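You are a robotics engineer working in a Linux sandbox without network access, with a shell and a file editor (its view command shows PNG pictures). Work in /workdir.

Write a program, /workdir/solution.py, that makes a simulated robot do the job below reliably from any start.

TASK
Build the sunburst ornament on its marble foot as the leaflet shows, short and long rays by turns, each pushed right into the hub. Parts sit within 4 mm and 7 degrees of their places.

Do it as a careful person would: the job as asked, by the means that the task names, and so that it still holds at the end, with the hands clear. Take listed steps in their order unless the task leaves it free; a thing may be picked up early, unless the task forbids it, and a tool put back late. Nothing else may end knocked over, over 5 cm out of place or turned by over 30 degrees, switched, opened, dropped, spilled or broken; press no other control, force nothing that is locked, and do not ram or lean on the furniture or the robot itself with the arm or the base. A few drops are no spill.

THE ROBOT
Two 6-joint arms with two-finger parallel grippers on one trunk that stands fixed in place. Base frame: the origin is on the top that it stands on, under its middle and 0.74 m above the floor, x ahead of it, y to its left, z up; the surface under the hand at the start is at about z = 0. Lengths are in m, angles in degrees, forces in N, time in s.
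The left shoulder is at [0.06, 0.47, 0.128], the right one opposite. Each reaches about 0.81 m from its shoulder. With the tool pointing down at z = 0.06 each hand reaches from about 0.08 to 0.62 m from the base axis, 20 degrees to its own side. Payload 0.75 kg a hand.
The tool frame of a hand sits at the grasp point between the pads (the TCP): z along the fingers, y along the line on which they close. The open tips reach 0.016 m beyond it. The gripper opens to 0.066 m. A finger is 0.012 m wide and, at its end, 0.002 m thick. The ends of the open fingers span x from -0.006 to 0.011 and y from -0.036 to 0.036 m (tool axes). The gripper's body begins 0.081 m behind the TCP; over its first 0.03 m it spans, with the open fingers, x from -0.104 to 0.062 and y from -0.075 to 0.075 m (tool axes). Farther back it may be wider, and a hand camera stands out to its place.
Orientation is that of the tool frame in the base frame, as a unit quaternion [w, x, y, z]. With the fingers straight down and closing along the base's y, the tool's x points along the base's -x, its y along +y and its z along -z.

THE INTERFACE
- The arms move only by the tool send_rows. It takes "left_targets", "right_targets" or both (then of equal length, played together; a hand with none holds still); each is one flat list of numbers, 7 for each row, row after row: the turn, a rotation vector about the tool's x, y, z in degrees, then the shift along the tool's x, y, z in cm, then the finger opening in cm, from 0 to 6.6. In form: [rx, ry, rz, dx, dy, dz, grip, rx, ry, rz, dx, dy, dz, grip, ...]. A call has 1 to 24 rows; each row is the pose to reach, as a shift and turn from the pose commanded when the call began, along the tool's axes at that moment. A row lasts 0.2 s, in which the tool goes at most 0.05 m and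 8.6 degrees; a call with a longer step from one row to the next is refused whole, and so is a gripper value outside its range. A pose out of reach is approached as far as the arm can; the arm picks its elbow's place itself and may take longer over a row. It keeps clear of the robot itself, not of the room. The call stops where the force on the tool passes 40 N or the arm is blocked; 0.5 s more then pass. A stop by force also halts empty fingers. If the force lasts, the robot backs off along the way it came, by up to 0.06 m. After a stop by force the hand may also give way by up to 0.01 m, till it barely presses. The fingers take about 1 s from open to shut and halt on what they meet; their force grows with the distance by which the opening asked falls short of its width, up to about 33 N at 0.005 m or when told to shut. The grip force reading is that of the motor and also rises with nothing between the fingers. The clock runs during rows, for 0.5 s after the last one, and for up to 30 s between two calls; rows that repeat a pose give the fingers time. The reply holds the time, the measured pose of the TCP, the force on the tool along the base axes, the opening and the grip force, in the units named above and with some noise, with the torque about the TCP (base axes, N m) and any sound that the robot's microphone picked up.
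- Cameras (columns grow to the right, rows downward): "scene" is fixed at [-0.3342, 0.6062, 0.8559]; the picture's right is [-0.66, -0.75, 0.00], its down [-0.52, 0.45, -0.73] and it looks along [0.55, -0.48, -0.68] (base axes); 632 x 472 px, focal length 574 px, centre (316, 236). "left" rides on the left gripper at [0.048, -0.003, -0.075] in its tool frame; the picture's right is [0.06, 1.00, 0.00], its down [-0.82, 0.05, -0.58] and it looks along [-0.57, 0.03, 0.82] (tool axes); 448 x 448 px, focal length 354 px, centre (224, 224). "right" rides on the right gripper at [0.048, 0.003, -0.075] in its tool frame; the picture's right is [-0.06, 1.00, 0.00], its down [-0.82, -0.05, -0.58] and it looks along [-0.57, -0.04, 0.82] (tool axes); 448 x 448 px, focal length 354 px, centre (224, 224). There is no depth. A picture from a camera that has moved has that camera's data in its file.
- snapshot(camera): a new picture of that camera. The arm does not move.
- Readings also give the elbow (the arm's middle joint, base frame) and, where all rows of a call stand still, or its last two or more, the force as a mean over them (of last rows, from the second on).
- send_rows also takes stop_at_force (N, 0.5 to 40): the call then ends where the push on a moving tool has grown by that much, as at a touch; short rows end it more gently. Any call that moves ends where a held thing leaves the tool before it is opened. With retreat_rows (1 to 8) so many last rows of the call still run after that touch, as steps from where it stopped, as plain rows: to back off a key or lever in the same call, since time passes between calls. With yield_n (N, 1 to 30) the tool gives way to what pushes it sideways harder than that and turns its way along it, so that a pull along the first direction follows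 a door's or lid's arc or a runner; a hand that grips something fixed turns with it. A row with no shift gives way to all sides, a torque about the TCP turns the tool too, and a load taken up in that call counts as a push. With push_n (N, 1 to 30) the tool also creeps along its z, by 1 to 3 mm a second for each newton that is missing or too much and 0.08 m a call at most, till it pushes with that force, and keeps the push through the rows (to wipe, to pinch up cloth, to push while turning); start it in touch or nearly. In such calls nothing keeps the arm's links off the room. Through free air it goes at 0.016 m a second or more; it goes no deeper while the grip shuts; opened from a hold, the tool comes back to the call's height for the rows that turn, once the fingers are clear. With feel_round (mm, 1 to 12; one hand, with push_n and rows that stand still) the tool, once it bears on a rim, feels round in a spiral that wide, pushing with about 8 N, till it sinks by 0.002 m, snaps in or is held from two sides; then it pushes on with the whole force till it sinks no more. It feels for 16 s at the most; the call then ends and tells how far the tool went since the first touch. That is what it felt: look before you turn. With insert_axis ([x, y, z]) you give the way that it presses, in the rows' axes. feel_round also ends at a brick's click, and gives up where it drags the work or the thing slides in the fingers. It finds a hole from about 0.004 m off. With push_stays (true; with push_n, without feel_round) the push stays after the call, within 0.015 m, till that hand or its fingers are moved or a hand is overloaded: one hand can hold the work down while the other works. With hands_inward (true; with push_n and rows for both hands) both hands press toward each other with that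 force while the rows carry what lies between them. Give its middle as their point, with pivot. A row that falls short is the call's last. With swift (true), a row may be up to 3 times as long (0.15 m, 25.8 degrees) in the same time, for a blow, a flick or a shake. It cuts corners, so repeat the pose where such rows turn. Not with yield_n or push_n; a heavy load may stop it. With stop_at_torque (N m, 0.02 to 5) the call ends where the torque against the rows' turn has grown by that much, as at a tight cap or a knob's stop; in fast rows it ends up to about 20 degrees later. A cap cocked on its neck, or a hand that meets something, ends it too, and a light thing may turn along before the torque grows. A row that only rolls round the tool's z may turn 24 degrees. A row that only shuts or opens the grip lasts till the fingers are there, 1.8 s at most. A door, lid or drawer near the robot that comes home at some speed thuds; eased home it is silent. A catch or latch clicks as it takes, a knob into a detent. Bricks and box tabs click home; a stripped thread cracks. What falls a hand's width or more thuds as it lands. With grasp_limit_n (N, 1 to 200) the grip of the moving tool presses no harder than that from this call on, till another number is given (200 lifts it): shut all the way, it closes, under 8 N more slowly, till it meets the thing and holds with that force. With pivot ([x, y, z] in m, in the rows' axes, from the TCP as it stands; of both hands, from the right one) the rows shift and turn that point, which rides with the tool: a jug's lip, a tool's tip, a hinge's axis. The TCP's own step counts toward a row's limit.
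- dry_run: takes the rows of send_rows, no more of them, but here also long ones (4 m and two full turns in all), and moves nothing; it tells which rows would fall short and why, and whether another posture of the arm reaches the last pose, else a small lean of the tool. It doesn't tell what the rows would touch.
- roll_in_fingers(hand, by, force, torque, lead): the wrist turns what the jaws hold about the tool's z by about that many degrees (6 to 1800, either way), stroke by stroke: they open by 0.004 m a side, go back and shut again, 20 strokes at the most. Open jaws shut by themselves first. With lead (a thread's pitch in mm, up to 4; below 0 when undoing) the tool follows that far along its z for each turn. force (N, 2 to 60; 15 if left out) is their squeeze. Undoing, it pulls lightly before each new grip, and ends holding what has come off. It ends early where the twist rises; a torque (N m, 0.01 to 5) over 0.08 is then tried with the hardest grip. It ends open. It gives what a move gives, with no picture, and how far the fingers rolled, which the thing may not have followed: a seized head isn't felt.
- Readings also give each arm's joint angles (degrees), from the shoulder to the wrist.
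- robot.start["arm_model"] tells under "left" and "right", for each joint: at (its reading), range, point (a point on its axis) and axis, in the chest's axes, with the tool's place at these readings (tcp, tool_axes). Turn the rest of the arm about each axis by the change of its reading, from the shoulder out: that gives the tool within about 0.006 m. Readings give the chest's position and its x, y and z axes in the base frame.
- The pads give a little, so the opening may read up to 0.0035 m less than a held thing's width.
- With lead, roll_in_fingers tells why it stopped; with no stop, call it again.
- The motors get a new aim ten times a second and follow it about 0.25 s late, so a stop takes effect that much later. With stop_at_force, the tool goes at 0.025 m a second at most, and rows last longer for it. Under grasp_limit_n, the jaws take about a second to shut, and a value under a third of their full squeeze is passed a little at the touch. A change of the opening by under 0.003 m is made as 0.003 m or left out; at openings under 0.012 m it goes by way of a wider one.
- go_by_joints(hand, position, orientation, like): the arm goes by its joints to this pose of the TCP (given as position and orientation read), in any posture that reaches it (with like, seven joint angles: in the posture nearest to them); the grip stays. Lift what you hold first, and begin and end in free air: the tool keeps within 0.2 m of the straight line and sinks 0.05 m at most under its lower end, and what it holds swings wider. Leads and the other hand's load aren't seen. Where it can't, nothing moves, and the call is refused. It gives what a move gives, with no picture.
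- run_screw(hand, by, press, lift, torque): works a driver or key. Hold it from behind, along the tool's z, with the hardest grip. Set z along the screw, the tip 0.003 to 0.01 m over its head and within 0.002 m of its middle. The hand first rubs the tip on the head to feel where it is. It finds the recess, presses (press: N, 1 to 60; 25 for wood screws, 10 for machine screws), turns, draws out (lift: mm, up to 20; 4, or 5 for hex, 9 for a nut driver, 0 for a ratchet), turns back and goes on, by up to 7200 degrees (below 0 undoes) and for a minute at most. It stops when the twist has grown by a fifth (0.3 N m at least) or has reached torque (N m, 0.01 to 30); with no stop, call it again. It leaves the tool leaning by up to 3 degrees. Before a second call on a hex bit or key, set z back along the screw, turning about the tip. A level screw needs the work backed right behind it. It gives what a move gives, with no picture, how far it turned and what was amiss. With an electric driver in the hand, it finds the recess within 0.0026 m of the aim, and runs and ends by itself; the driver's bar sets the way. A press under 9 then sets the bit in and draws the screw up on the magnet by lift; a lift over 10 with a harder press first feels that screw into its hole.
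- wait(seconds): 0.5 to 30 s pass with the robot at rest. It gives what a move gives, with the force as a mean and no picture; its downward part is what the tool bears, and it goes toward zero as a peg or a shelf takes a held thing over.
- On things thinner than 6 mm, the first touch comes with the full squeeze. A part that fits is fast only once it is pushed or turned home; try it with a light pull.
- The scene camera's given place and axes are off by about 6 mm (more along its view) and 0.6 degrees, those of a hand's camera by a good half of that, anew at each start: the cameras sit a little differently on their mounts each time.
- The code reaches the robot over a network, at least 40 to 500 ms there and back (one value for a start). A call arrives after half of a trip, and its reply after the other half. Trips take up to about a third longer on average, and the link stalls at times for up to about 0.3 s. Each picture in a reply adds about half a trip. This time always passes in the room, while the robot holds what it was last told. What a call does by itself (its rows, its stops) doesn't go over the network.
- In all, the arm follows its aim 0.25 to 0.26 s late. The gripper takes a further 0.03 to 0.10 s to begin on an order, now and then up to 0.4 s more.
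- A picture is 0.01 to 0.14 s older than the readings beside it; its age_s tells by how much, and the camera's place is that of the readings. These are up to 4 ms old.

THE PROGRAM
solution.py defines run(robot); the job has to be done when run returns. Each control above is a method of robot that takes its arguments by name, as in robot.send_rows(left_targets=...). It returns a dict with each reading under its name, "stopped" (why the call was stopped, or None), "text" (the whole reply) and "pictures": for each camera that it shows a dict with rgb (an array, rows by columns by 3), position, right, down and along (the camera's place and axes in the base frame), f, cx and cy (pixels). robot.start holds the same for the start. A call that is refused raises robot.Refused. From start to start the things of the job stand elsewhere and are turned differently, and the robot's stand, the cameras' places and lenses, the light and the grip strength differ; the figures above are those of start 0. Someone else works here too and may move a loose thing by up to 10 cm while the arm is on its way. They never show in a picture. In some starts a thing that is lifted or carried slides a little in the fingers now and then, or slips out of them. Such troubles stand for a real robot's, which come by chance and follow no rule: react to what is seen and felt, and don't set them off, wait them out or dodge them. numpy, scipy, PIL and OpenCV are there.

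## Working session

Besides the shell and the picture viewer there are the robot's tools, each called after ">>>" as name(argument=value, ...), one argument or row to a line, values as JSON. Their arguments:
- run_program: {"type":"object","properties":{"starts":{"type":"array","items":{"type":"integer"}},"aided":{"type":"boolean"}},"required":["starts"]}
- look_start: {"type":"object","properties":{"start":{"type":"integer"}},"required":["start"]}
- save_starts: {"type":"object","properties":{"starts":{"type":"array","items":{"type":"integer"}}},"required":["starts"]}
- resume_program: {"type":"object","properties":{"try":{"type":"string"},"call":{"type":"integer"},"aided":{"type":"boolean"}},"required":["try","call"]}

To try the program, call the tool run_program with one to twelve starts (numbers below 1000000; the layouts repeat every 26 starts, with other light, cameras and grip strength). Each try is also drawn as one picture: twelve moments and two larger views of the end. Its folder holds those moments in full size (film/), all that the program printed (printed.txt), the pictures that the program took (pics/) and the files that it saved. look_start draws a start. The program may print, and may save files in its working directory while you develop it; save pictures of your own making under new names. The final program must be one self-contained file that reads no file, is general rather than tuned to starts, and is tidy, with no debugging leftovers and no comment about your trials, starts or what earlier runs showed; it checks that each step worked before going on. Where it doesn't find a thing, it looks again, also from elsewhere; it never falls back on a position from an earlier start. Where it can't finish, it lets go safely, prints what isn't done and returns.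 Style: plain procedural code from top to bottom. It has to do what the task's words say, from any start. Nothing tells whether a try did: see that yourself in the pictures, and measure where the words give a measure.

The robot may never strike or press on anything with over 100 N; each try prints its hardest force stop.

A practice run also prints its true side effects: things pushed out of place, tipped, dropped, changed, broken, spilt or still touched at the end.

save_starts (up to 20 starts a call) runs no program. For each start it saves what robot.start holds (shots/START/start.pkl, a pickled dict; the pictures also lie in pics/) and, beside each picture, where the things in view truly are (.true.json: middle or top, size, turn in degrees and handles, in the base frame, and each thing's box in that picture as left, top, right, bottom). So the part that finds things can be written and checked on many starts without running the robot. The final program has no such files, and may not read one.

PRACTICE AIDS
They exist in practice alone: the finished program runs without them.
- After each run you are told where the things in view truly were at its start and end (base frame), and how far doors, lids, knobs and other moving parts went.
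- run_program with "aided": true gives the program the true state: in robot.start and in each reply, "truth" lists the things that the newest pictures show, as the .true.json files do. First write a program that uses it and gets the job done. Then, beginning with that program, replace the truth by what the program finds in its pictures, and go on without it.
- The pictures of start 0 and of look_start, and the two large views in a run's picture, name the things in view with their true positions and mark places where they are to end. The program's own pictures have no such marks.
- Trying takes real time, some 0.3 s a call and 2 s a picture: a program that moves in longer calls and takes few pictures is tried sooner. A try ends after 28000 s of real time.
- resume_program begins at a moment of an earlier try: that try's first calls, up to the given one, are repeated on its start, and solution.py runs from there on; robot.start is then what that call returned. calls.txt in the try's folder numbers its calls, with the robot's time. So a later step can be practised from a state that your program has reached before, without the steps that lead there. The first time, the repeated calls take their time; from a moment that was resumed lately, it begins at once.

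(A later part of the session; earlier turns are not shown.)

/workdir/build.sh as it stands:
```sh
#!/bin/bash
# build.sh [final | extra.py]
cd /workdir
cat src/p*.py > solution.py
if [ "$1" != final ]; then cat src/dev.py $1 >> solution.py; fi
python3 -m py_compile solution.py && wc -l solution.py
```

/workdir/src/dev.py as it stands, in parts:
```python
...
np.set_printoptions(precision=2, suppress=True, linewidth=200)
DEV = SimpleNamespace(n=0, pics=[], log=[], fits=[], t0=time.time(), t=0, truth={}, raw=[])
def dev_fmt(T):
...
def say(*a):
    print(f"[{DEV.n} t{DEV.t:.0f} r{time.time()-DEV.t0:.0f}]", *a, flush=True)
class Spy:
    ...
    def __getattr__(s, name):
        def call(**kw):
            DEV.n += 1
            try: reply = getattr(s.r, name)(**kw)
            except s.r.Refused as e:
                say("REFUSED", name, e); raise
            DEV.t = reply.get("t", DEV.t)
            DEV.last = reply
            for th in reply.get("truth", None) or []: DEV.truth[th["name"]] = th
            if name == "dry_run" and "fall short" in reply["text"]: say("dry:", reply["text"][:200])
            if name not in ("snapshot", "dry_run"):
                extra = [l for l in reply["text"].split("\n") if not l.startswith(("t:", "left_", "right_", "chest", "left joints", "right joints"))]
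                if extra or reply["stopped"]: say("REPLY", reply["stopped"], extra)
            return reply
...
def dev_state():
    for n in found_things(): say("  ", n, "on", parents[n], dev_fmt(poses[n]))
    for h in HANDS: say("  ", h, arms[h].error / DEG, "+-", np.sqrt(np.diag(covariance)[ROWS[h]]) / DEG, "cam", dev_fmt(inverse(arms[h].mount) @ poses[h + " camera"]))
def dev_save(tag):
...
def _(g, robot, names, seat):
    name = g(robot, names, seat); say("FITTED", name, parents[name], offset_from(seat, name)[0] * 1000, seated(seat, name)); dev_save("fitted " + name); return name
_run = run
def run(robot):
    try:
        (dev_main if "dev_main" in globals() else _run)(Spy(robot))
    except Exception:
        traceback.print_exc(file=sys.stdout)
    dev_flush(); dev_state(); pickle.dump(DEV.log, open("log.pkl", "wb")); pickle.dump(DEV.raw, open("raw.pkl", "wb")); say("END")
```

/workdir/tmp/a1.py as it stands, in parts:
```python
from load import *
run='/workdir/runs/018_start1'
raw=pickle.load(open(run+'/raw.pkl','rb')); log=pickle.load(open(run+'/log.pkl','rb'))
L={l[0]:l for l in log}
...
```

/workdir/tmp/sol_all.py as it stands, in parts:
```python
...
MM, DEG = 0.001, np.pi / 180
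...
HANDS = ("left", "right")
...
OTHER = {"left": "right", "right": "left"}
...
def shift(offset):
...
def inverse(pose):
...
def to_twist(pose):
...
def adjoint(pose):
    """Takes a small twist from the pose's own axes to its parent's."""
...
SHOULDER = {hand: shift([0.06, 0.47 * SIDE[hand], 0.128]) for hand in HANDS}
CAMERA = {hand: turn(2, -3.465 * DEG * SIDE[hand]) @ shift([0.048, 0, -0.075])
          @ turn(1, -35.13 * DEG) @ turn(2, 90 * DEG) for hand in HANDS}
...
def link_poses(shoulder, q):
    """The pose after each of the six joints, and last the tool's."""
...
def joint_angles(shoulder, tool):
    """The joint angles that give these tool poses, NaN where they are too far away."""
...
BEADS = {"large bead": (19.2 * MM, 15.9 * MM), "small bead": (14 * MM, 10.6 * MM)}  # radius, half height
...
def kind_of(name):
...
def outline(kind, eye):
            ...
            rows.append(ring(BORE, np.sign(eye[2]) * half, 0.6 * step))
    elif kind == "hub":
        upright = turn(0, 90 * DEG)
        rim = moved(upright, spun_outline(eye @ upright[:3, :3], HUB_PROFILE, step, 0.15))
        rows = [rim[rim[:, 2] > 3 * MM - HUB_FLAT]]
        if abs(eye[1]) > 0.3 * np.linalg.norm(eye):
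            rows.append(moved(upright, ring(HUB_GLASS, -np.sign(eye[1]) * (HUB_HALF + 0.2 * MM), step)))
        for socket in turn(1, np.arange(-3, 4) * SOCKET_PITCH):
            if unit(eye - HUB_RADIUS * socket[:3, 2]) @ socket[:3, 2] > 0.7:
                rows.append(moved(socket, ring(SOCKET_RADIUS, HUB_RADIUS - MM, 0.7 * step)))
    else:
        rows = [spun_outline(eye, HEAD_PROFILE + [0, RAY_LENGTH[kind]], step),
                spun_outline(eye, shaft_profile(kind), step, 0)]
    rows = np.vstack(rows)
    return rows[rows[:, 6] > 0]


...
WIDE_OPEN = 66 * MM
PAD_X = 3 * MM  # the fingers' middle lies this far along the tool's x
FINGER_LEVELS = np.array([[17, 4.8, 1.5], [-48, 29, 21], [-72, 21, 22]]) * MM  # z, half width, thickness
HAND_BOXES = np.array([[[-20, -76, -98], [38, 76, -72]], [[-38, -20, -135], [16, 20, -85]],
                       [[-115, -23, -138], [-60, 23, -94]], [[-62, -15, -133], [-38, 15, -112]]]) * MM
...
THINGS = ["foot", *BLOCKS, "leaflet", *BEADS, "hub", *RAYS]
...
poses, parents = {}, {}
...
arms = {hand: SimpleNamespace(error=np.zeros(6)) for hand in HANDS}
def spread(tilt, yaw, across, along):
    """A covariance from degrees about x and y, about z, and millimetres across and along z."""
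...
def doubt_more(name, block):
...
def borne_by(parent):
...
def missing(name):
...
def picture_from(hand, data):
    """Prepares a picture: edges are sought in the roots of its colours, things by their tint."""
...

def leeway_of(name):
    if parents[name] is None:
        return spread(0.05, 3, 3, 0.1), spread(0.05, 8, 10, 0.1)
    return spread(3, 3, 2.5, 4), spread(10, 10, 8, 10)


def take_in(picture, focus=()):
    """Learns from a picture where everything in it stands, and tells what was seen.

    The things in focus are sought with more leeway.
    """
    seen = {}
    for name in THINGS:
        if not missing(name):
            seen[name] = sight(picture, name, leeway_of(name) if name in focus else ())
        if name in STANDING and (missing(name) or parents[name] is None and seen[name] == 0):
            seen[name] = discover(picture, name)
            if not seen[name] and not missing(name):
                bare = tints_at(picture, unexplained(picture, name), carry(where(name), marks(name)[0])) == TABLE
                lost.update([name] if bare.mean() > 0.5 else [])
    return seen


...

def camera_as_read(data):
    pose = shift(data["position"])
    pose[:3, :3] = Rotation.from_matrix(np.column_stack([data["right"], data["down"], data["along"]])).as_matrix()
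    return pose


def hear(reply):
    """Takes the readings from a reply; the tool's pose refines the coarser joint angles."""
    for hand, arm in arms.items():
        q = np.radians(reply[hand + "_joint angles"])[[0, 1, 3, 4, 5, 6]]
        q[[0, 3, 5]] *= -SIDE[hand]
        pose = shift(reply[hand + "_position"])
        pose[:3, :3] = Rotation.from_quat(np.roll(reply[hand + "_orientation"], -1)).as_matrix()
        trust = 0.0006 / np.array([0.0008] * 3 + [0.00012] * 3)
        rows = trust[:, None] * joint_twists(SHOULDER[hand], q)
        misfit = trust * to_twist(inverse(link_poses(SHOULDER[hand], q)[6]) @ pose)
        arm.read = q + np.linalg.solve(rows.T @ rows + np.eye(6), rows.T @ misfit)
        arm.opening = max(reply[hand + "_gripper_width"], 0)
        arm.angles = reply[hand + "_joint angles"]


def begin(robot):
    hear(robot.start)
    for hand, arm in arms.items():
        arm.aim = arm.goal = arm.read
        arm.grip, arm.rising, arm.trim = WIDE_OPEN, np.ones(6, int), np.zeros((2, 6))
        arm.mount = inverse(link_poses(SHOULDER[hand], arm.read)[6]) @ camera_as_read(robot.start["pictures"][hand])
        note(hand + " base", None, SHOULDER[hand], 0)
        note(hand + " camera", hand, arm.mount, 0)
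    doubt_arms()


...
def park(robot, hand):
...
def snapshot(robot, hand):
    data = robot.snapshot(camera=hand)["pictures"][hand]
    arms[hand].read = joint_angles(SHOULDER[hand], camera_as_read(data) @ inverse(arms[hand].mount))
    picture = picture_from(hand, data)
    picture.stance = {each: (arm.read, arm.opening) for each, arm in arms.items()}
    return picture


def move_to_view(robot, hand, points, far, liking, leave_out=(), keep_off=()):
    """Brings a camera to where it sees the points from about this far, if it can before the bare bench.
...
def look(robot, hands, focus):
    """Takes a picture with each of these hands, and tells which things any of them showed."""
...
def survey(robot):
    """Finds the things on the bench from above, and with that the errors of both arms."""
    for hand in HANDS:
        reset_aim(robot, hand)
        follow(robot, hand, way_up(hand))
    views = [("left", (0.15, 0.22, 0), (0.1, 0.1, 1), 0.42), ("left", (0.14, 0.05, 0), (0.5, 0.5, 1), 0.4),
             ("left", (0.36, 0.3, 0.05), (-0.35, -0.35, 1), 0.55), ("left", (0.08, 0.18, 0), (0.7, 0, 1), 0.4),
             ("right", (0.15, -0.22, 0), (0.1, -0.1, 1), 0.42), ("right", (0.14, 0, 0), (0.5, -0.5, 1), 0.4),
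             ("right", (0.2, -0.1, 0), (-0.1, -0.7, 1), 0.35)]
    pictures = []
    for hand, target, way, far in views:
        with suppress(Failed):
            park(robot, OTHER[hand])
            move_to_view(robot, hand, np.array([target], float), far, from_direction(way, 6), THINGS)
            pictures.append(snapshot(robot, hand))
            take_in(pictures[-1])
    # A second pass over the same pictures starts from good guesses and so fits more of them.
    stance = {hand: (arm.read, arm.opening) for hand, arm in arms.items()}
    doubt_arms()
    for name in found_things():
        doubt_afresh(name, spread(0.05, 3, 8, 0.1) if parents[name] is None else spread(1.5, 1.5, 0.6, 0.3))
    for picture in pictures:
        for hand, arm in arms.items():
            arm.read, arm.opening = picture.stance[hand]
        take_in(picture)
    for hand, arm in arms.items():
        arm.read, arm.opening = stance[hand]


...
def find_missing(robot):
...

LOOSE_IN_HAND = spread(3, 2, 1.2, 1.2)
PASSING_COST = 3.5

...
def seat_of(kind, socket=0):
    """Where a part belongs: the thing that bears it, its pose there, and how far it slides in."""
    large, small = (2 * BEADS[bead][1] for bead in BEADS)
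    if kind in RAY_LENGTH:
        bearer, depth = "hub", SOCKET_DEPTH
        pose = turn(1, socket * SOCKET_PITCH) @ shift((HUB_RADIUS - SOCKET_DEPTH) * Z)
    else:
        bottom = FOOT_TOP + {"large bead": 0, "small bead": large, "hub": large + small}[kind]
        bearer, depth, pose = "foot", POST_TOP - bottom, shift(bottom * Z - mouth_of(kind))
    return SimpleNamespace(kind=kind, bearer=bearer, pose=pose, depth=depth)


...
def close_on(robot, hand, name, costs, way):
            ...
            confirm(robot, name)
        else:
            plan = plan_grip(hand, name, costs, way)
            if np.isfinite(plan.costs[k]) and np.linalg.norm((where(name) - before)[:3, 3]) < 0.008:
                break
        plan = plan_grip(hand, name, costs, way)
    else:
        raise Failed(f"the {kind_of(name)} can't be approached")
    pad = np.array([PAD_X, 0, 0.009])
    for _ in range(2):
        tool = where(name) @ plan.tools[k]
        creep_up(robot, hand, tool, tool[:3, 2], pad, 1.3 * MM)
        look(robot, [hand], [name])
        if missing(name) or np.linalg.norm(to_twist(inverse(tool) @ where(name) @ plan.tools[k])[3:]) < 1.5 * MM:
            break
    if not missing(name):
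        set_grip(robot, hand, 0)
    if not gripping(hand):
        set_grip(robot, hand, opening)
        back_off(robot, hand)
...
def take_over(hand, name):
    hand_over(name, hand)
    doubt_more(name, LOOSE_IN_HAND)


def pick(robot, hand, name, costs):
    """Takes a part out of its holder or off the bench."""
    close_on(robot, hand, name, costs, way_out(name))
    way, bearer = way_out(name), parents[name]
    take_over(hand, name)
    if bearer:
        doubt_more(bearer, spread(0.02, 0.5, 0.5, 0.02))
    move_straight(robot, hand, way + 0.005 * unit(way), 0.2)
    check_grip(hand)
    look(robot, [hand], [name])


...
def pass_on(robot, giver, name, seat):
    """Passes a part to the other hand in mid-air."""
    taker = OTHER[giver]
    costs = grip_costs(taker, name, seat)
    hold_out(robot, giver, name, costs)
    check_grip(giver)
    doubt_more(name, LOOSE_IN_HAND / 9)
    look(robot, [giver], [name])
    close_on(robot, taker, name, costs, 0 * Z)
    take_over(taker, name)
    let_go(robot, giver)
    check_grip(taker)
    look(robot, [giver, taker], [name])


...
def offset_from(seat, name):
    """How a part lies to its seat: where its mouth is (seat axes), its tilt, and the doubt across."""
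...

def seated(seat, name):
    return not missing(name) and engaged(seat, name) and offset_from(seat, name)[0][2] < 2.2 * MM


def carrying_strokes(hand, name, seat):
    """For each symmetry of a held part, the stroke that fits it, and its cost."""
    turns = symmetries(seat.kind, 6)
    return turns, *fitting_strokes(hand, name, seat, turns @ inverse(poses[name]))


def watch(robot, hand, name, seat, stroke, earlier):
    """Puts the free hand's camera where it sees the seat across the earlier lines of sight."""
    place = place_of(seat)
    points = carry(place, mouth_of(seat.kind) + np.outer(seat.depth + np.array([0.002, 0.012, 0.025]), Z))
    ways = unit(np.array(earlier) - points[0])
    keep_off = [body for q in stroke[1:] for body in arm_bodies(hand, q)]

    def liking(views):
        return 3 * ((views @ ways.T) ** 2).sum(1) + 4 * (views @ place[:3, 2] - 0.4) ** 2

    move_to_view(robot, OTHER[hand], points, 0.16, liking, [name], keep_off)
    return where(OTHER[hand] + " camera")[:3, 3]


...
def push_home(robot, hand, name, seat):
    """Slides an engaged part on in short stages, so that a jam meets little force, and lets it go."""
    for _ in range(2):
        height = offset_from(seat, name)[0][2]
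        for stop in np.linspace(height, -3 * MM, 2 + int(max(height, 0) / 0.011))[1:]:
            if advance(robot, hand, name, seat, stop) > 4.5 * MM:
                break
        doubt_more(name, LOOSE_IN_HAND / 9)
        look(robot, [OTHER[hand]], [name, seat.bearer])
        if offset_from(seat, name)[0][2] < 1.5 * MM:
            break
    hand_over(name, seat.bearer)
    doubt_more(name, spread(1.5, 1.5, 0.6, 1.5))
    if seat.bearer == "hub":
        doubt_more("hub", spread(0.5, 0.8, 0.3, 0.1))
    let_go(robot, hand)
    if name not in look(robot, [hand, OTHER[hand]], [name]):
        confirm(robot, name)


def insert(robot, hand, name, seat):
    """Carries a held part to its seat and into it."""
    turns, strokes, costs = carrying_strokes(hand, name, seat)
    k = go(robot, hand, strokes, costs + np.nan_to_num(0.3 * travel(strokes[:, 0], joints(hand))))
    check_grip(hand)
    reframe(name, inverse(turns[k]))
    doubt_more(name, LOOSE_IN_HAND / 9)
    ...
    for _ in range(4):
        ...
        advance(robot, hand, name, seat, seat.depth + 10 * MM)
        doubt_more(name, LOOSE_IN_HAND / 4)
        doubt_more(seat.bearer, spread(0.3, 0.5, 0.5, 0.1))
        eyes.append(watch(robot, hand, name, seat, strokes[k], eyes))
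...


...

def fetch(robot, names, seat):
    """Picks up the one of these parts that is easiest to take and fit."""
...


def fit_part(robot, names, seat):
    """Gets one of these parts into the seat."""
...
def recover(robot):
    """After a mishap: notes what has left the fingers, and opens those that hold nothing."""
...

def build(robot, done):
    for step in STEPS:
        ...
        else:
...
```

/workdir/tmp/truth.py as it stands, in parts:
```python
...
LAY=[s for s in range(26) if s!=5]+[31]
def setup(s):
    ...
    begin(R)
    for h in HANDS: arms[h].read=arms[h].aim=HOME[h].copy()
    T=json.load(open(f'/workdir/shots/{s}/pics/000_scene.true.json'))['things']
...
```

View /workdir/tmp/m.png

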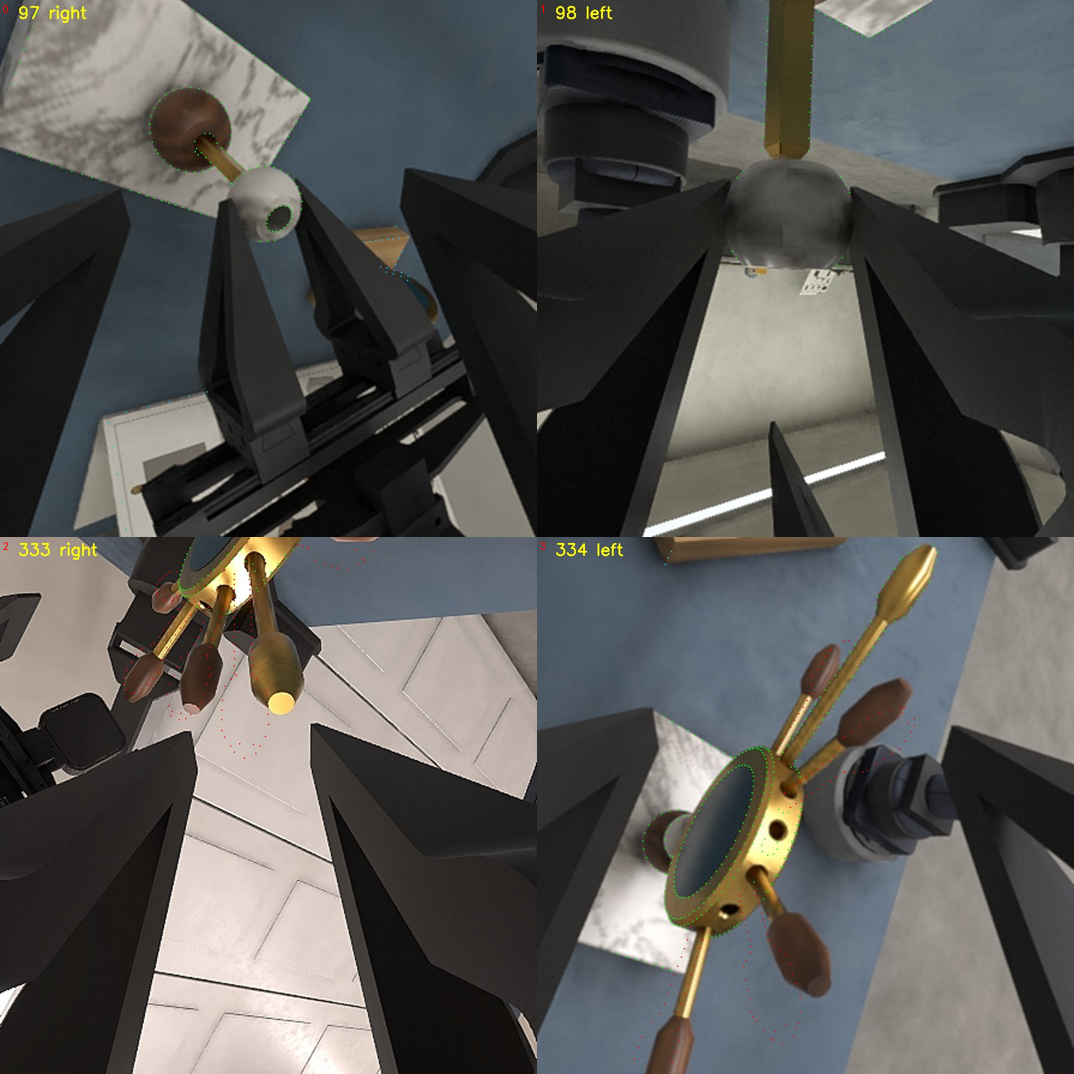

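```bash
cd /workdir/tmp && cat > a2.py <<'E'
from truth import *
for s in LAY[:8]:
    setup(s); print(s,[ (to_twist(inverse(CAMERA[h])@arms[h].mount)*np.repeat([1/DEG,1000],3)).round(2) for h in HANDS])
run='/workdir/runs/018_start1'
raw=pickle.load(open(run+'/raw.pkl','rb')); log=pickle.load(open(run+'/log.pkl','rb'))
L={l[0]:l for l in log}
for hh in HANDS:
  A=[];b=[];N=[]
  for n,h,m,a in raw:
    for d in (1,2):
        if n-d in L and L[n-d][1]==h==hh:
            T0=link_poses(SHOULDER[h],L[n-d][3])[6]; T1=link_poses(SHOULDER[h],a[h]['read'])[6]
            tw=to_twist(inverse(T0)@T1); A.append(np.hstack([np.eye(3),T0[:3,:3].T])); b.append(tw[3:]*1000); N.append(n)
            if len(N)<14: print(n,h,tw[:3]/DEG,tw[3:]*1000,T0[:3,:3]@tw[3:]*1000)
            break
  A=np.vstack(A[4:]);b=np.concatenate(b[4:]); x=np.linalg.lstsq(A,b,rcond=None)[0]; print(x,b.std(),(b-A@x).std())
E
python3 a2.py; grep -n "snapshot" e*.py x*.py | head -5; cat ../runs/018_start1/pics/010*.json; head -12 ../runs/018_start1/calls.txt | cut -c1-200
```

```text
0 [array([-0.01,  0.01,  0.02, -0.59,  0.12,  0.02]), array([-0.03, -0.03,  0.03, -0.22, -0.57,  0.58])]
1 [array([-0.06,  0.02, -0.12, -0.58,  0.44,  0.47]), array([-0.03, -0.01, -0.03, -0.15, -0.32,  0.58])]
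2 [array([ 0.05, -0.06, -0.07,  0.66, -0.65, -0.66]), array([-0.03, -0.1 , -0.02,  0.18, -0.53,  0.23])]
3 [array([-0.05,  0.03,  0.1 , -0.58, -0.09,  0.03]), array([-0.03,  0.06,  0.07, -0.02, -0.44,  0.35])]
4 [array([ 0.03,  0.04,  0.02, -0.61,  0.23,  0.13]), array([ 0.01,  0.01, -0.02, -0.31, -0.34,  0.68])]
6 [array([ 0.07,  0.03, -0.03,  0.07, -0.6 , -0.38]), array([ 0.05,  0.07, -0.04,  0.29, -0.32,  0.33])]
7 [array([ 0.  , -0.02,  0.03,  0.56,  0.51,  0.32]), array([ 0.02,  0.  ,  0.08,  0.05, -0.21,  0.9 ])]
8 [array([ 0.03,  0.02,  0.13,  0.55, -0.49, -0.32]), array([ 0.05, -0.  ,  0.12,  0.32, -0.59,  0.57])]
8 left [-0.05   0.058  0.046] [ 1.245  1.036 -0.199] [1.53  0.333 0.461]
11 left [-0.09   0.084  0.028] [ 1.035  1.509 -0.022] [ 1.812 -0.253 -0.062]
15 left [-0.016  0.028  0.093] [ 0.659 -0.5    0.286] [ 0.222 -0.82   0.212]
18 left [-0.056  0.064  0.077] [1.651 0.244 0.118] [ 0.821 -1.448  0.166]
32 left [0.036 0.074 0.054] [ 0.746 -0.037 -0.04 ] [-0.462 -0.434  0.398]
36 left [0.052 0.072 0.065] [ 0.526 -0.12  -0.276] [-0.167 -0.309  0.494]
39 left [0.079 0.046 0.128] [ 0.822  0.025 -0.826] [-0.237 -0.211  1.122]
48 left [-0.068  0.024  0.021] [ 0.238  0.288 -0.123] [-0.273  0.16   0.234]
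61 left [-0.055  0.035  0.133] [ 0.799  0.067 -0.151] [-0.552 -0.292  0.524]
67 left [-0.053  0.134  0.063] [ 0.747  0.556 -0.267] [ 0.501 -0.684 -0.468]
70 left [-0.101  0.16   0.102] [ 1.001  0.341 -0.456] [ 0.847 -0.547 -0.556]
73 left [-0.135  0.109  0.057] [ 0.971  0.367 -0.392] [ 0.77  -0.561 -0.569]
95 left [-0.104  0.114  0.07 ] [ 1.081  0.826 -0.251] [ 1.172 -0.12  -0.725]
[ 0.965  0.556  0.503  0.794 -0.039  0.43 ] 0.6187333997453753 0.17952177442118483
22 right [-0.021 -0.001 -0.025] [-0.285 -0.05  -0.296] [ 0.27  -0.304  0.076]
25 right [ 0.038  0.025 -0.007] [-0.074  0.049 -0.251] [ 0.243 -0.09   0.062]
28 right [-0.002  0.074 -0.114] [0.443 0.089 0.066] [-0.182 -0.402 -0.116]
44 right [-0.012  0.079 -0.029] [ 0.455 -0.105 -0.322] [-0.34  -0.431 -0.146]
78 right [ 0.025  0.052 -0.155] [ 0.084 -0.159 -0.331] [-0.051 -0.371  0.039]
82 right [-0.023  0.051 -0.038] [ 0.229 -0.218 -0.53 ] [ 0.311 -0.476 -0.239]
88 right [ 0.038  0.032 -0.081] [ 0.17   0.025 -0.427] [-0.066 -0.314  0.331]
121 right [-0.014  0.075 -0.024] [ 0.441 -0.539 -0.077] [-0.336 -0.456 -0.412]
125 right [-0.035  0.113 -0.025] [ 0.047  0.071 -0.305] [ 0.151 -0.26   0.1  ]
131 right [ 0.05   0.049 -0.132] [ 0.202 -0.372 -0.152] [-0.054 -0.406 -0.188]
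161 right [ 0.002  0.026 -0.144] [ 0.343 -0.113 -0.331] [-0.214 -0.428  0.105]
188 right [-0.012  0.053 -0.015] [ 0.072 -0.142 -0.305] [-0.09  -0.325  0.068]
[ 0.101 -0.03  -0.355 -0.066 -0.075 -0.168] 0.26322679930607723 0.14787411395510666
x1.py:13:        take_in(snapshot(robot, OTHER[hand])); say(DEV.truth.get("marble foot"))
{"position": [0.2065, 0.2947, 0.3865], "right": [0.8454, -0.5339, -0.0106], "down": [-0.4937, -0.7889, 0.3657], "along": [-0.2036, -0.3039, -0.9307], "f": 353.9, "cx": 224.0, "cy": 224.0, "age_s": 0.04}1 0.9 s go_by_joints
2 2.5 s send_rows
3 3.4 s go_by_joints
4 5.0 s send_rows
5 6.7 s send_rows
6 7.0 s dry_run
7 11.8 s send_rows
8 12.0 s snapshot
9 15.2 s dry_run
10 17.9 s send_rows
11 18.0 s snapshot
12 20.0 s dry_run
```

```bash
cd /workdir && python3 - <<'E'
import re
def sub(f, a, b, n=1):
    s = open(f).read(); assert s.count(a) >= 1, (f, a); s = s.replace(a, b) if n == 0 else s.replace(a, b, n); open(f, 'w').write(s)
open('tmp/ed.py','w').write('''def sub(f, a, b, n=1):
    f = "/workdir/src/" + {"1": "p1_shapes", "2": "p2_vision", "3": "p3_motion", "4": "p4_task", "d": "dev"}[str(f)] + ".py"
    s = open(f).read(); assert s.count(a) >= 1, (f, a); assert n == 0 or s.count(a) == 1, ("many", a); open(f, "w").write(s.replace(a, b))
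def cut(f, start, end, b):
    f = "/workdir/src/" + {"1": "p1_shapes", "2": "p2_vision", "3": "p3_motion", "4": "p4_task", "d": "dev"}[str(f)] + ".py"
    s = open(f).read(); i = s.index(start); j = s.index(end, i + 1) if end else len(s); open(f, "w").write(s[:i] + b + s[j:])
''')
E
cd tmp && python3 - <<'E'
from ed import *
cut(3, "def camera_as_read", "def hear", "")
sub(3, '''        arm.mount = inverse(link_poses(SHOULDER[hand], arm.read)[6]) @ camera_as_read(robot.start["pictures"][hand])
''', '')
sub(3, "hand, arm.mount, 0)", "hand, CAMERA[hand], 0)")
sub(3, '''    data = robot.snapshot(camera=hand)["pictures"][hand]
    arms[hand].read = joint_angles(SHOULDER[hand], camera_as_read(data) @ inverse(arms[hand].mount))
    picture = picture_from(hand, data)
''', '''    picture = picture_from(hand, robot.snapshot(camera=hand)["pictures"][hand])
''')
sub('d', "inverse(arms[h].mount)", "inverse(CAMERA[h])")
sub(1, "@ socket[:3, 2] > 0.7:", "@ socket[:3, 2] > 0.55:")
cut(2, "def leeway_of", "def take_in", '''def play_of(name):
    """How a thing may shift on what bears it: between the pads, round a pin or in a hole, or on the bench."""
    kind, parent = kind_of(name), parents[name]
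    if parent is None:
        return spread(0.02, 1.5, 1.5, 0.05)
    if parent in HANDS:
        pivot, play = inverse(poses[name]) @ shift(PAD), np.diag((np.array([0.7, 3, 0.7, 0, 0, 0]) * DEG
                                                                  + np.array([0, 0, 0, 1.5, 0.3, 1.5]) * MM) ** 2)
    elif kind in BEADS:
        pivot, play = np.eye(4), spread(1.5, 1, 0.5, 0.7)
    else:
        pivot, play = shift((-0.03 if kind == "hub" else 0.01) * Z), spread(2, 1.5, 0.25, 0.6)
    return adjoint(pivot) @ play @ adjoint(pivot).T


def unsettle(name, share=1.0):
    doubt_more(name, share ** 2 * play_of(name))


''')
sub(2, "leeway_of(name) if name in focus else ()", "(2 * play_of(name), 16 * play_of(name)) if name in focus else ()")
sub(1, "PAD_X = 3 * MM  # the fingers' middle lies this far along the tool's x\n", "PAD_X = 3 * MM  # the fingers' middle lies this far along the tool's x\nPAD = np.array([PAD_X, 0, 9 * MM])\n")
sub(4, "LOOSE_IN_HAND = spread(3, 2, 1.2, 1.2)\n", "")
sub(4, "    pad = np.array([PAD_X, 0, 0.009])\n", "")
sub(4, "tool[:3, 2], pad, 1.3 * MM)", "tool[:3, 2], PAD, 1.3 * MM)")
sub(4, "    doubt_more(name, LOOSE_IN_HAND)\n", "    doubt_more(name, spread(1.5, 1.5, 1, 0.3))\n    unsettle(name)\n")
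sub(4, "doubt_more(name, LOOSE_IN_HAND / 9)", "unsettle(name, 0.3)", 0)
sub(4, "doubt_more(name, LOOSE_IN_HAND / 4)", "unsettle(name, 0.6)")
sub(4, "doubt_more(seat.bearer, spread(0.3, 0.5, 0.5, 0.1))", "unsettle(seat.bearer, 0.5)")
sub(4, "doubt_more(bearer, spread(0.02, 0.5, 0.5, 0.02))", "unsettle(bearer, 0.3)")
sub(4, '''    doubt_more(name, spread(1.5, 1.5, 0.6, 1.5))
    if seat.bearer == "hub":
        doubt_more("hub", spread(0.5, 0.8, 0.3, 0.1))
''', '''    unsettle(name, 1.5)
    unsettle(seat.bearer, 1.0 if seat.bearer == "hub" else 0.2)
''')
sub(4, '''        unsettle(name, 0.3)
        look(robot, [OTHER[hand]], [name, seat.bearer])
''', '''        unsettle(name, 0.3)
        unsettle(seat.bearer, 0.7 if seat.bearer == "hub" else 0.1)
        look(robot, [OTHER[hand]], [name, seat.bearer])
''')
sub(4, "np.linspace(height, -3 * MM,", "np.linspace(height, -2 * MM,")
sub(4, '''    move_to_view(robot, OTHER[hand], points, 0.16, liking, [name], keep_off)
''', '''    with suppress(Failed):
        move_to_view(robot, OTHER[hand], points, 0.16, liking, [name], keep_off)
''')
cut(4, "def seated", "def carrying_strokes", '''def occupant(seat):
    """The part that has been left in a seat."""
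    return next((name for name in borne_by(seat.bearer) if kind_of(name) == seat.kind
                 and np.linalg.norm(offset_from(seat, name)[0][:2]) < 5 * MM), None)


def filled(seat):
    name = occupant(seat)
    return name is not None and not missing(name) and offset_from(seat, name)[0][2] < 2.5 * MM


''')
cut(4, "STEPS = ", "def fetch", '''SEATS = [seat_of(kind) for kind in (*BEADS, "hub")] + [seat_of("short ray", k) for k in (1, -1, 3, -3)] \\
    + [seat_of("long ray", k) for k in (2, -2, 0)]


''')
sub(4, "return SimpleNamespace(kind=kind, bearer=bearer, pose=pose, depth=depth)", "return SimpleNamespace(kind=kind, socket=socket, bearer=bearer, pose=pose, depth=depth)")
cut(4, "def build", None, '''def build(robot):
    for seat in SEATS:
        for _ in range(4):
            try:
                find_missing(robot)
                if occupant(seat):
                    break
                names = [name for name in THINGS if kind_of(name) == seat.kind and parents[name] != seat.bearer]
                fit_part(robot, names, seat)
            except Failed as trouble:
                print(trouble)
                recover(robot)
        else:
            return


def run(robot):
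    begin(robot)
    survey(robot)
    build(robot)
    for hand in HANDS:
        park(robot, hand)
    print("not done:", [(seat.kind, seat.socket) for seat in SEATS if not filled(seat)])
''')
sub('d', "seated(seat, name))", "filled(seat), 'hub', dev_fmt(poses['hub']))")
sub('d', '''    print(f"[{DEV.n} t{DEV.t:.0f} r{time.time()-DEV.t0:.0f}]", *a, flush=True)''', '''    print(f"[{DEV.n} t{DEV.t:.0f} r{time.time()-DEV.t0:.0f}]", *a, flush=True, file=DEV.out)''')
sub('d', "truth={}, raw=[])", "truth={}, raw=[], out=open('dev.txt', 'w'))")
sub('d', '''            DEV.last = reply
''', '''            if name not in ("snapshot", "dry_run"): DEV.last = reply
''')
sub('d', "traceback.print_exc(file=sys.stdout)", "traceback.print_exc(file=DEV.out); print('CRASH', repr(sys.exc_info()[1]))")
E
cd .. && ./build.sh && sed -i 's/^    for h in HANDS: arms\[h\].read=arms\[h\].aim=HOME\[h\].copy()/    for h in HANDS: arms[h].read=arms[h].aim=arms[h].goal=HOME[h].copy()/' tmp/truth.py && cat tmp/t12.py | head -60
```

```text
1835 solution.py
from truth import *
def tools_of(p):
    flip,lean,roll,yaw,gx,gz=p.T
    return shift(np.column_stack([gx,0*gx,gz]))@turn(2,np.round(flip)*np.pi)@turn(1,lean+np.pi)@turn(0,roll)@turn(2,yaw)@shift([-PAD_X,0,-0.009])
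def best(hand,roll,yaw):
    n='hub'
    lo=np.array([-0.49,-80*DEG,-roll*DEG,-yaw*DEG,-0.033,-0.01]);hi=np.array([1.49,80*DEG,roll*DEG,yaw*DEG,0.033,0.035])
    p=lo+(hi-lo)*rng.random((20000,6)); bodies=obstacles(hand,[],False)
    for sc in (0.03,0.02,0.01,0.005,0.003,0):
        p=p[np.hypot(p[:,4],p[:,5])<0.035]
        q=postures(hand,slide(where(n)@tools_of(p),Z,[0,0.025])); sl=slack(hand,q).min(1); ok=np.flatnonzero(sl>-0.15)[:2500]
        if len(ok)==0: return 'none'
        g=clearance(hand,q[ok,0],bodies,0.045); o=np.argsort(-np.minimum(g,0.004+sl[ok]*0.3))[:20]
        top=p[ok][o]; r=(g[o[0]],q[ok,0][o[0]],top[0],sl[ok][o[0]]); p=np.clip((top+rng.normal(size=(60,len(top),6))*sc*(hi-lo)*[0,1,3,3,3,3]).reshape(-1,6),lo,hi)
    return f"gap {r[0]*1000:.1f} slack {r[3]/DEG:.1f} q {(r[1]/DEG).round()} lean/roll/yaw {(r[2][1:4]/DEG).round()} at {(r[2][4:]*1000).round()}"
for s in (2,4,11,14,31,0,25):
    setup(s); print(s,where('hub')[:2,3]*1000)
    for n in BEADS: note(n,'foot',seat_of(n)[1],0)
    for roll,yaw in ((0,0),(5,0),(10,0),(15,0),(20,0),(0,15),(0,30)):
        print('   ',roll,yaw,best('left',roll,yaw))
    print('    right',best('right',0,0))
```

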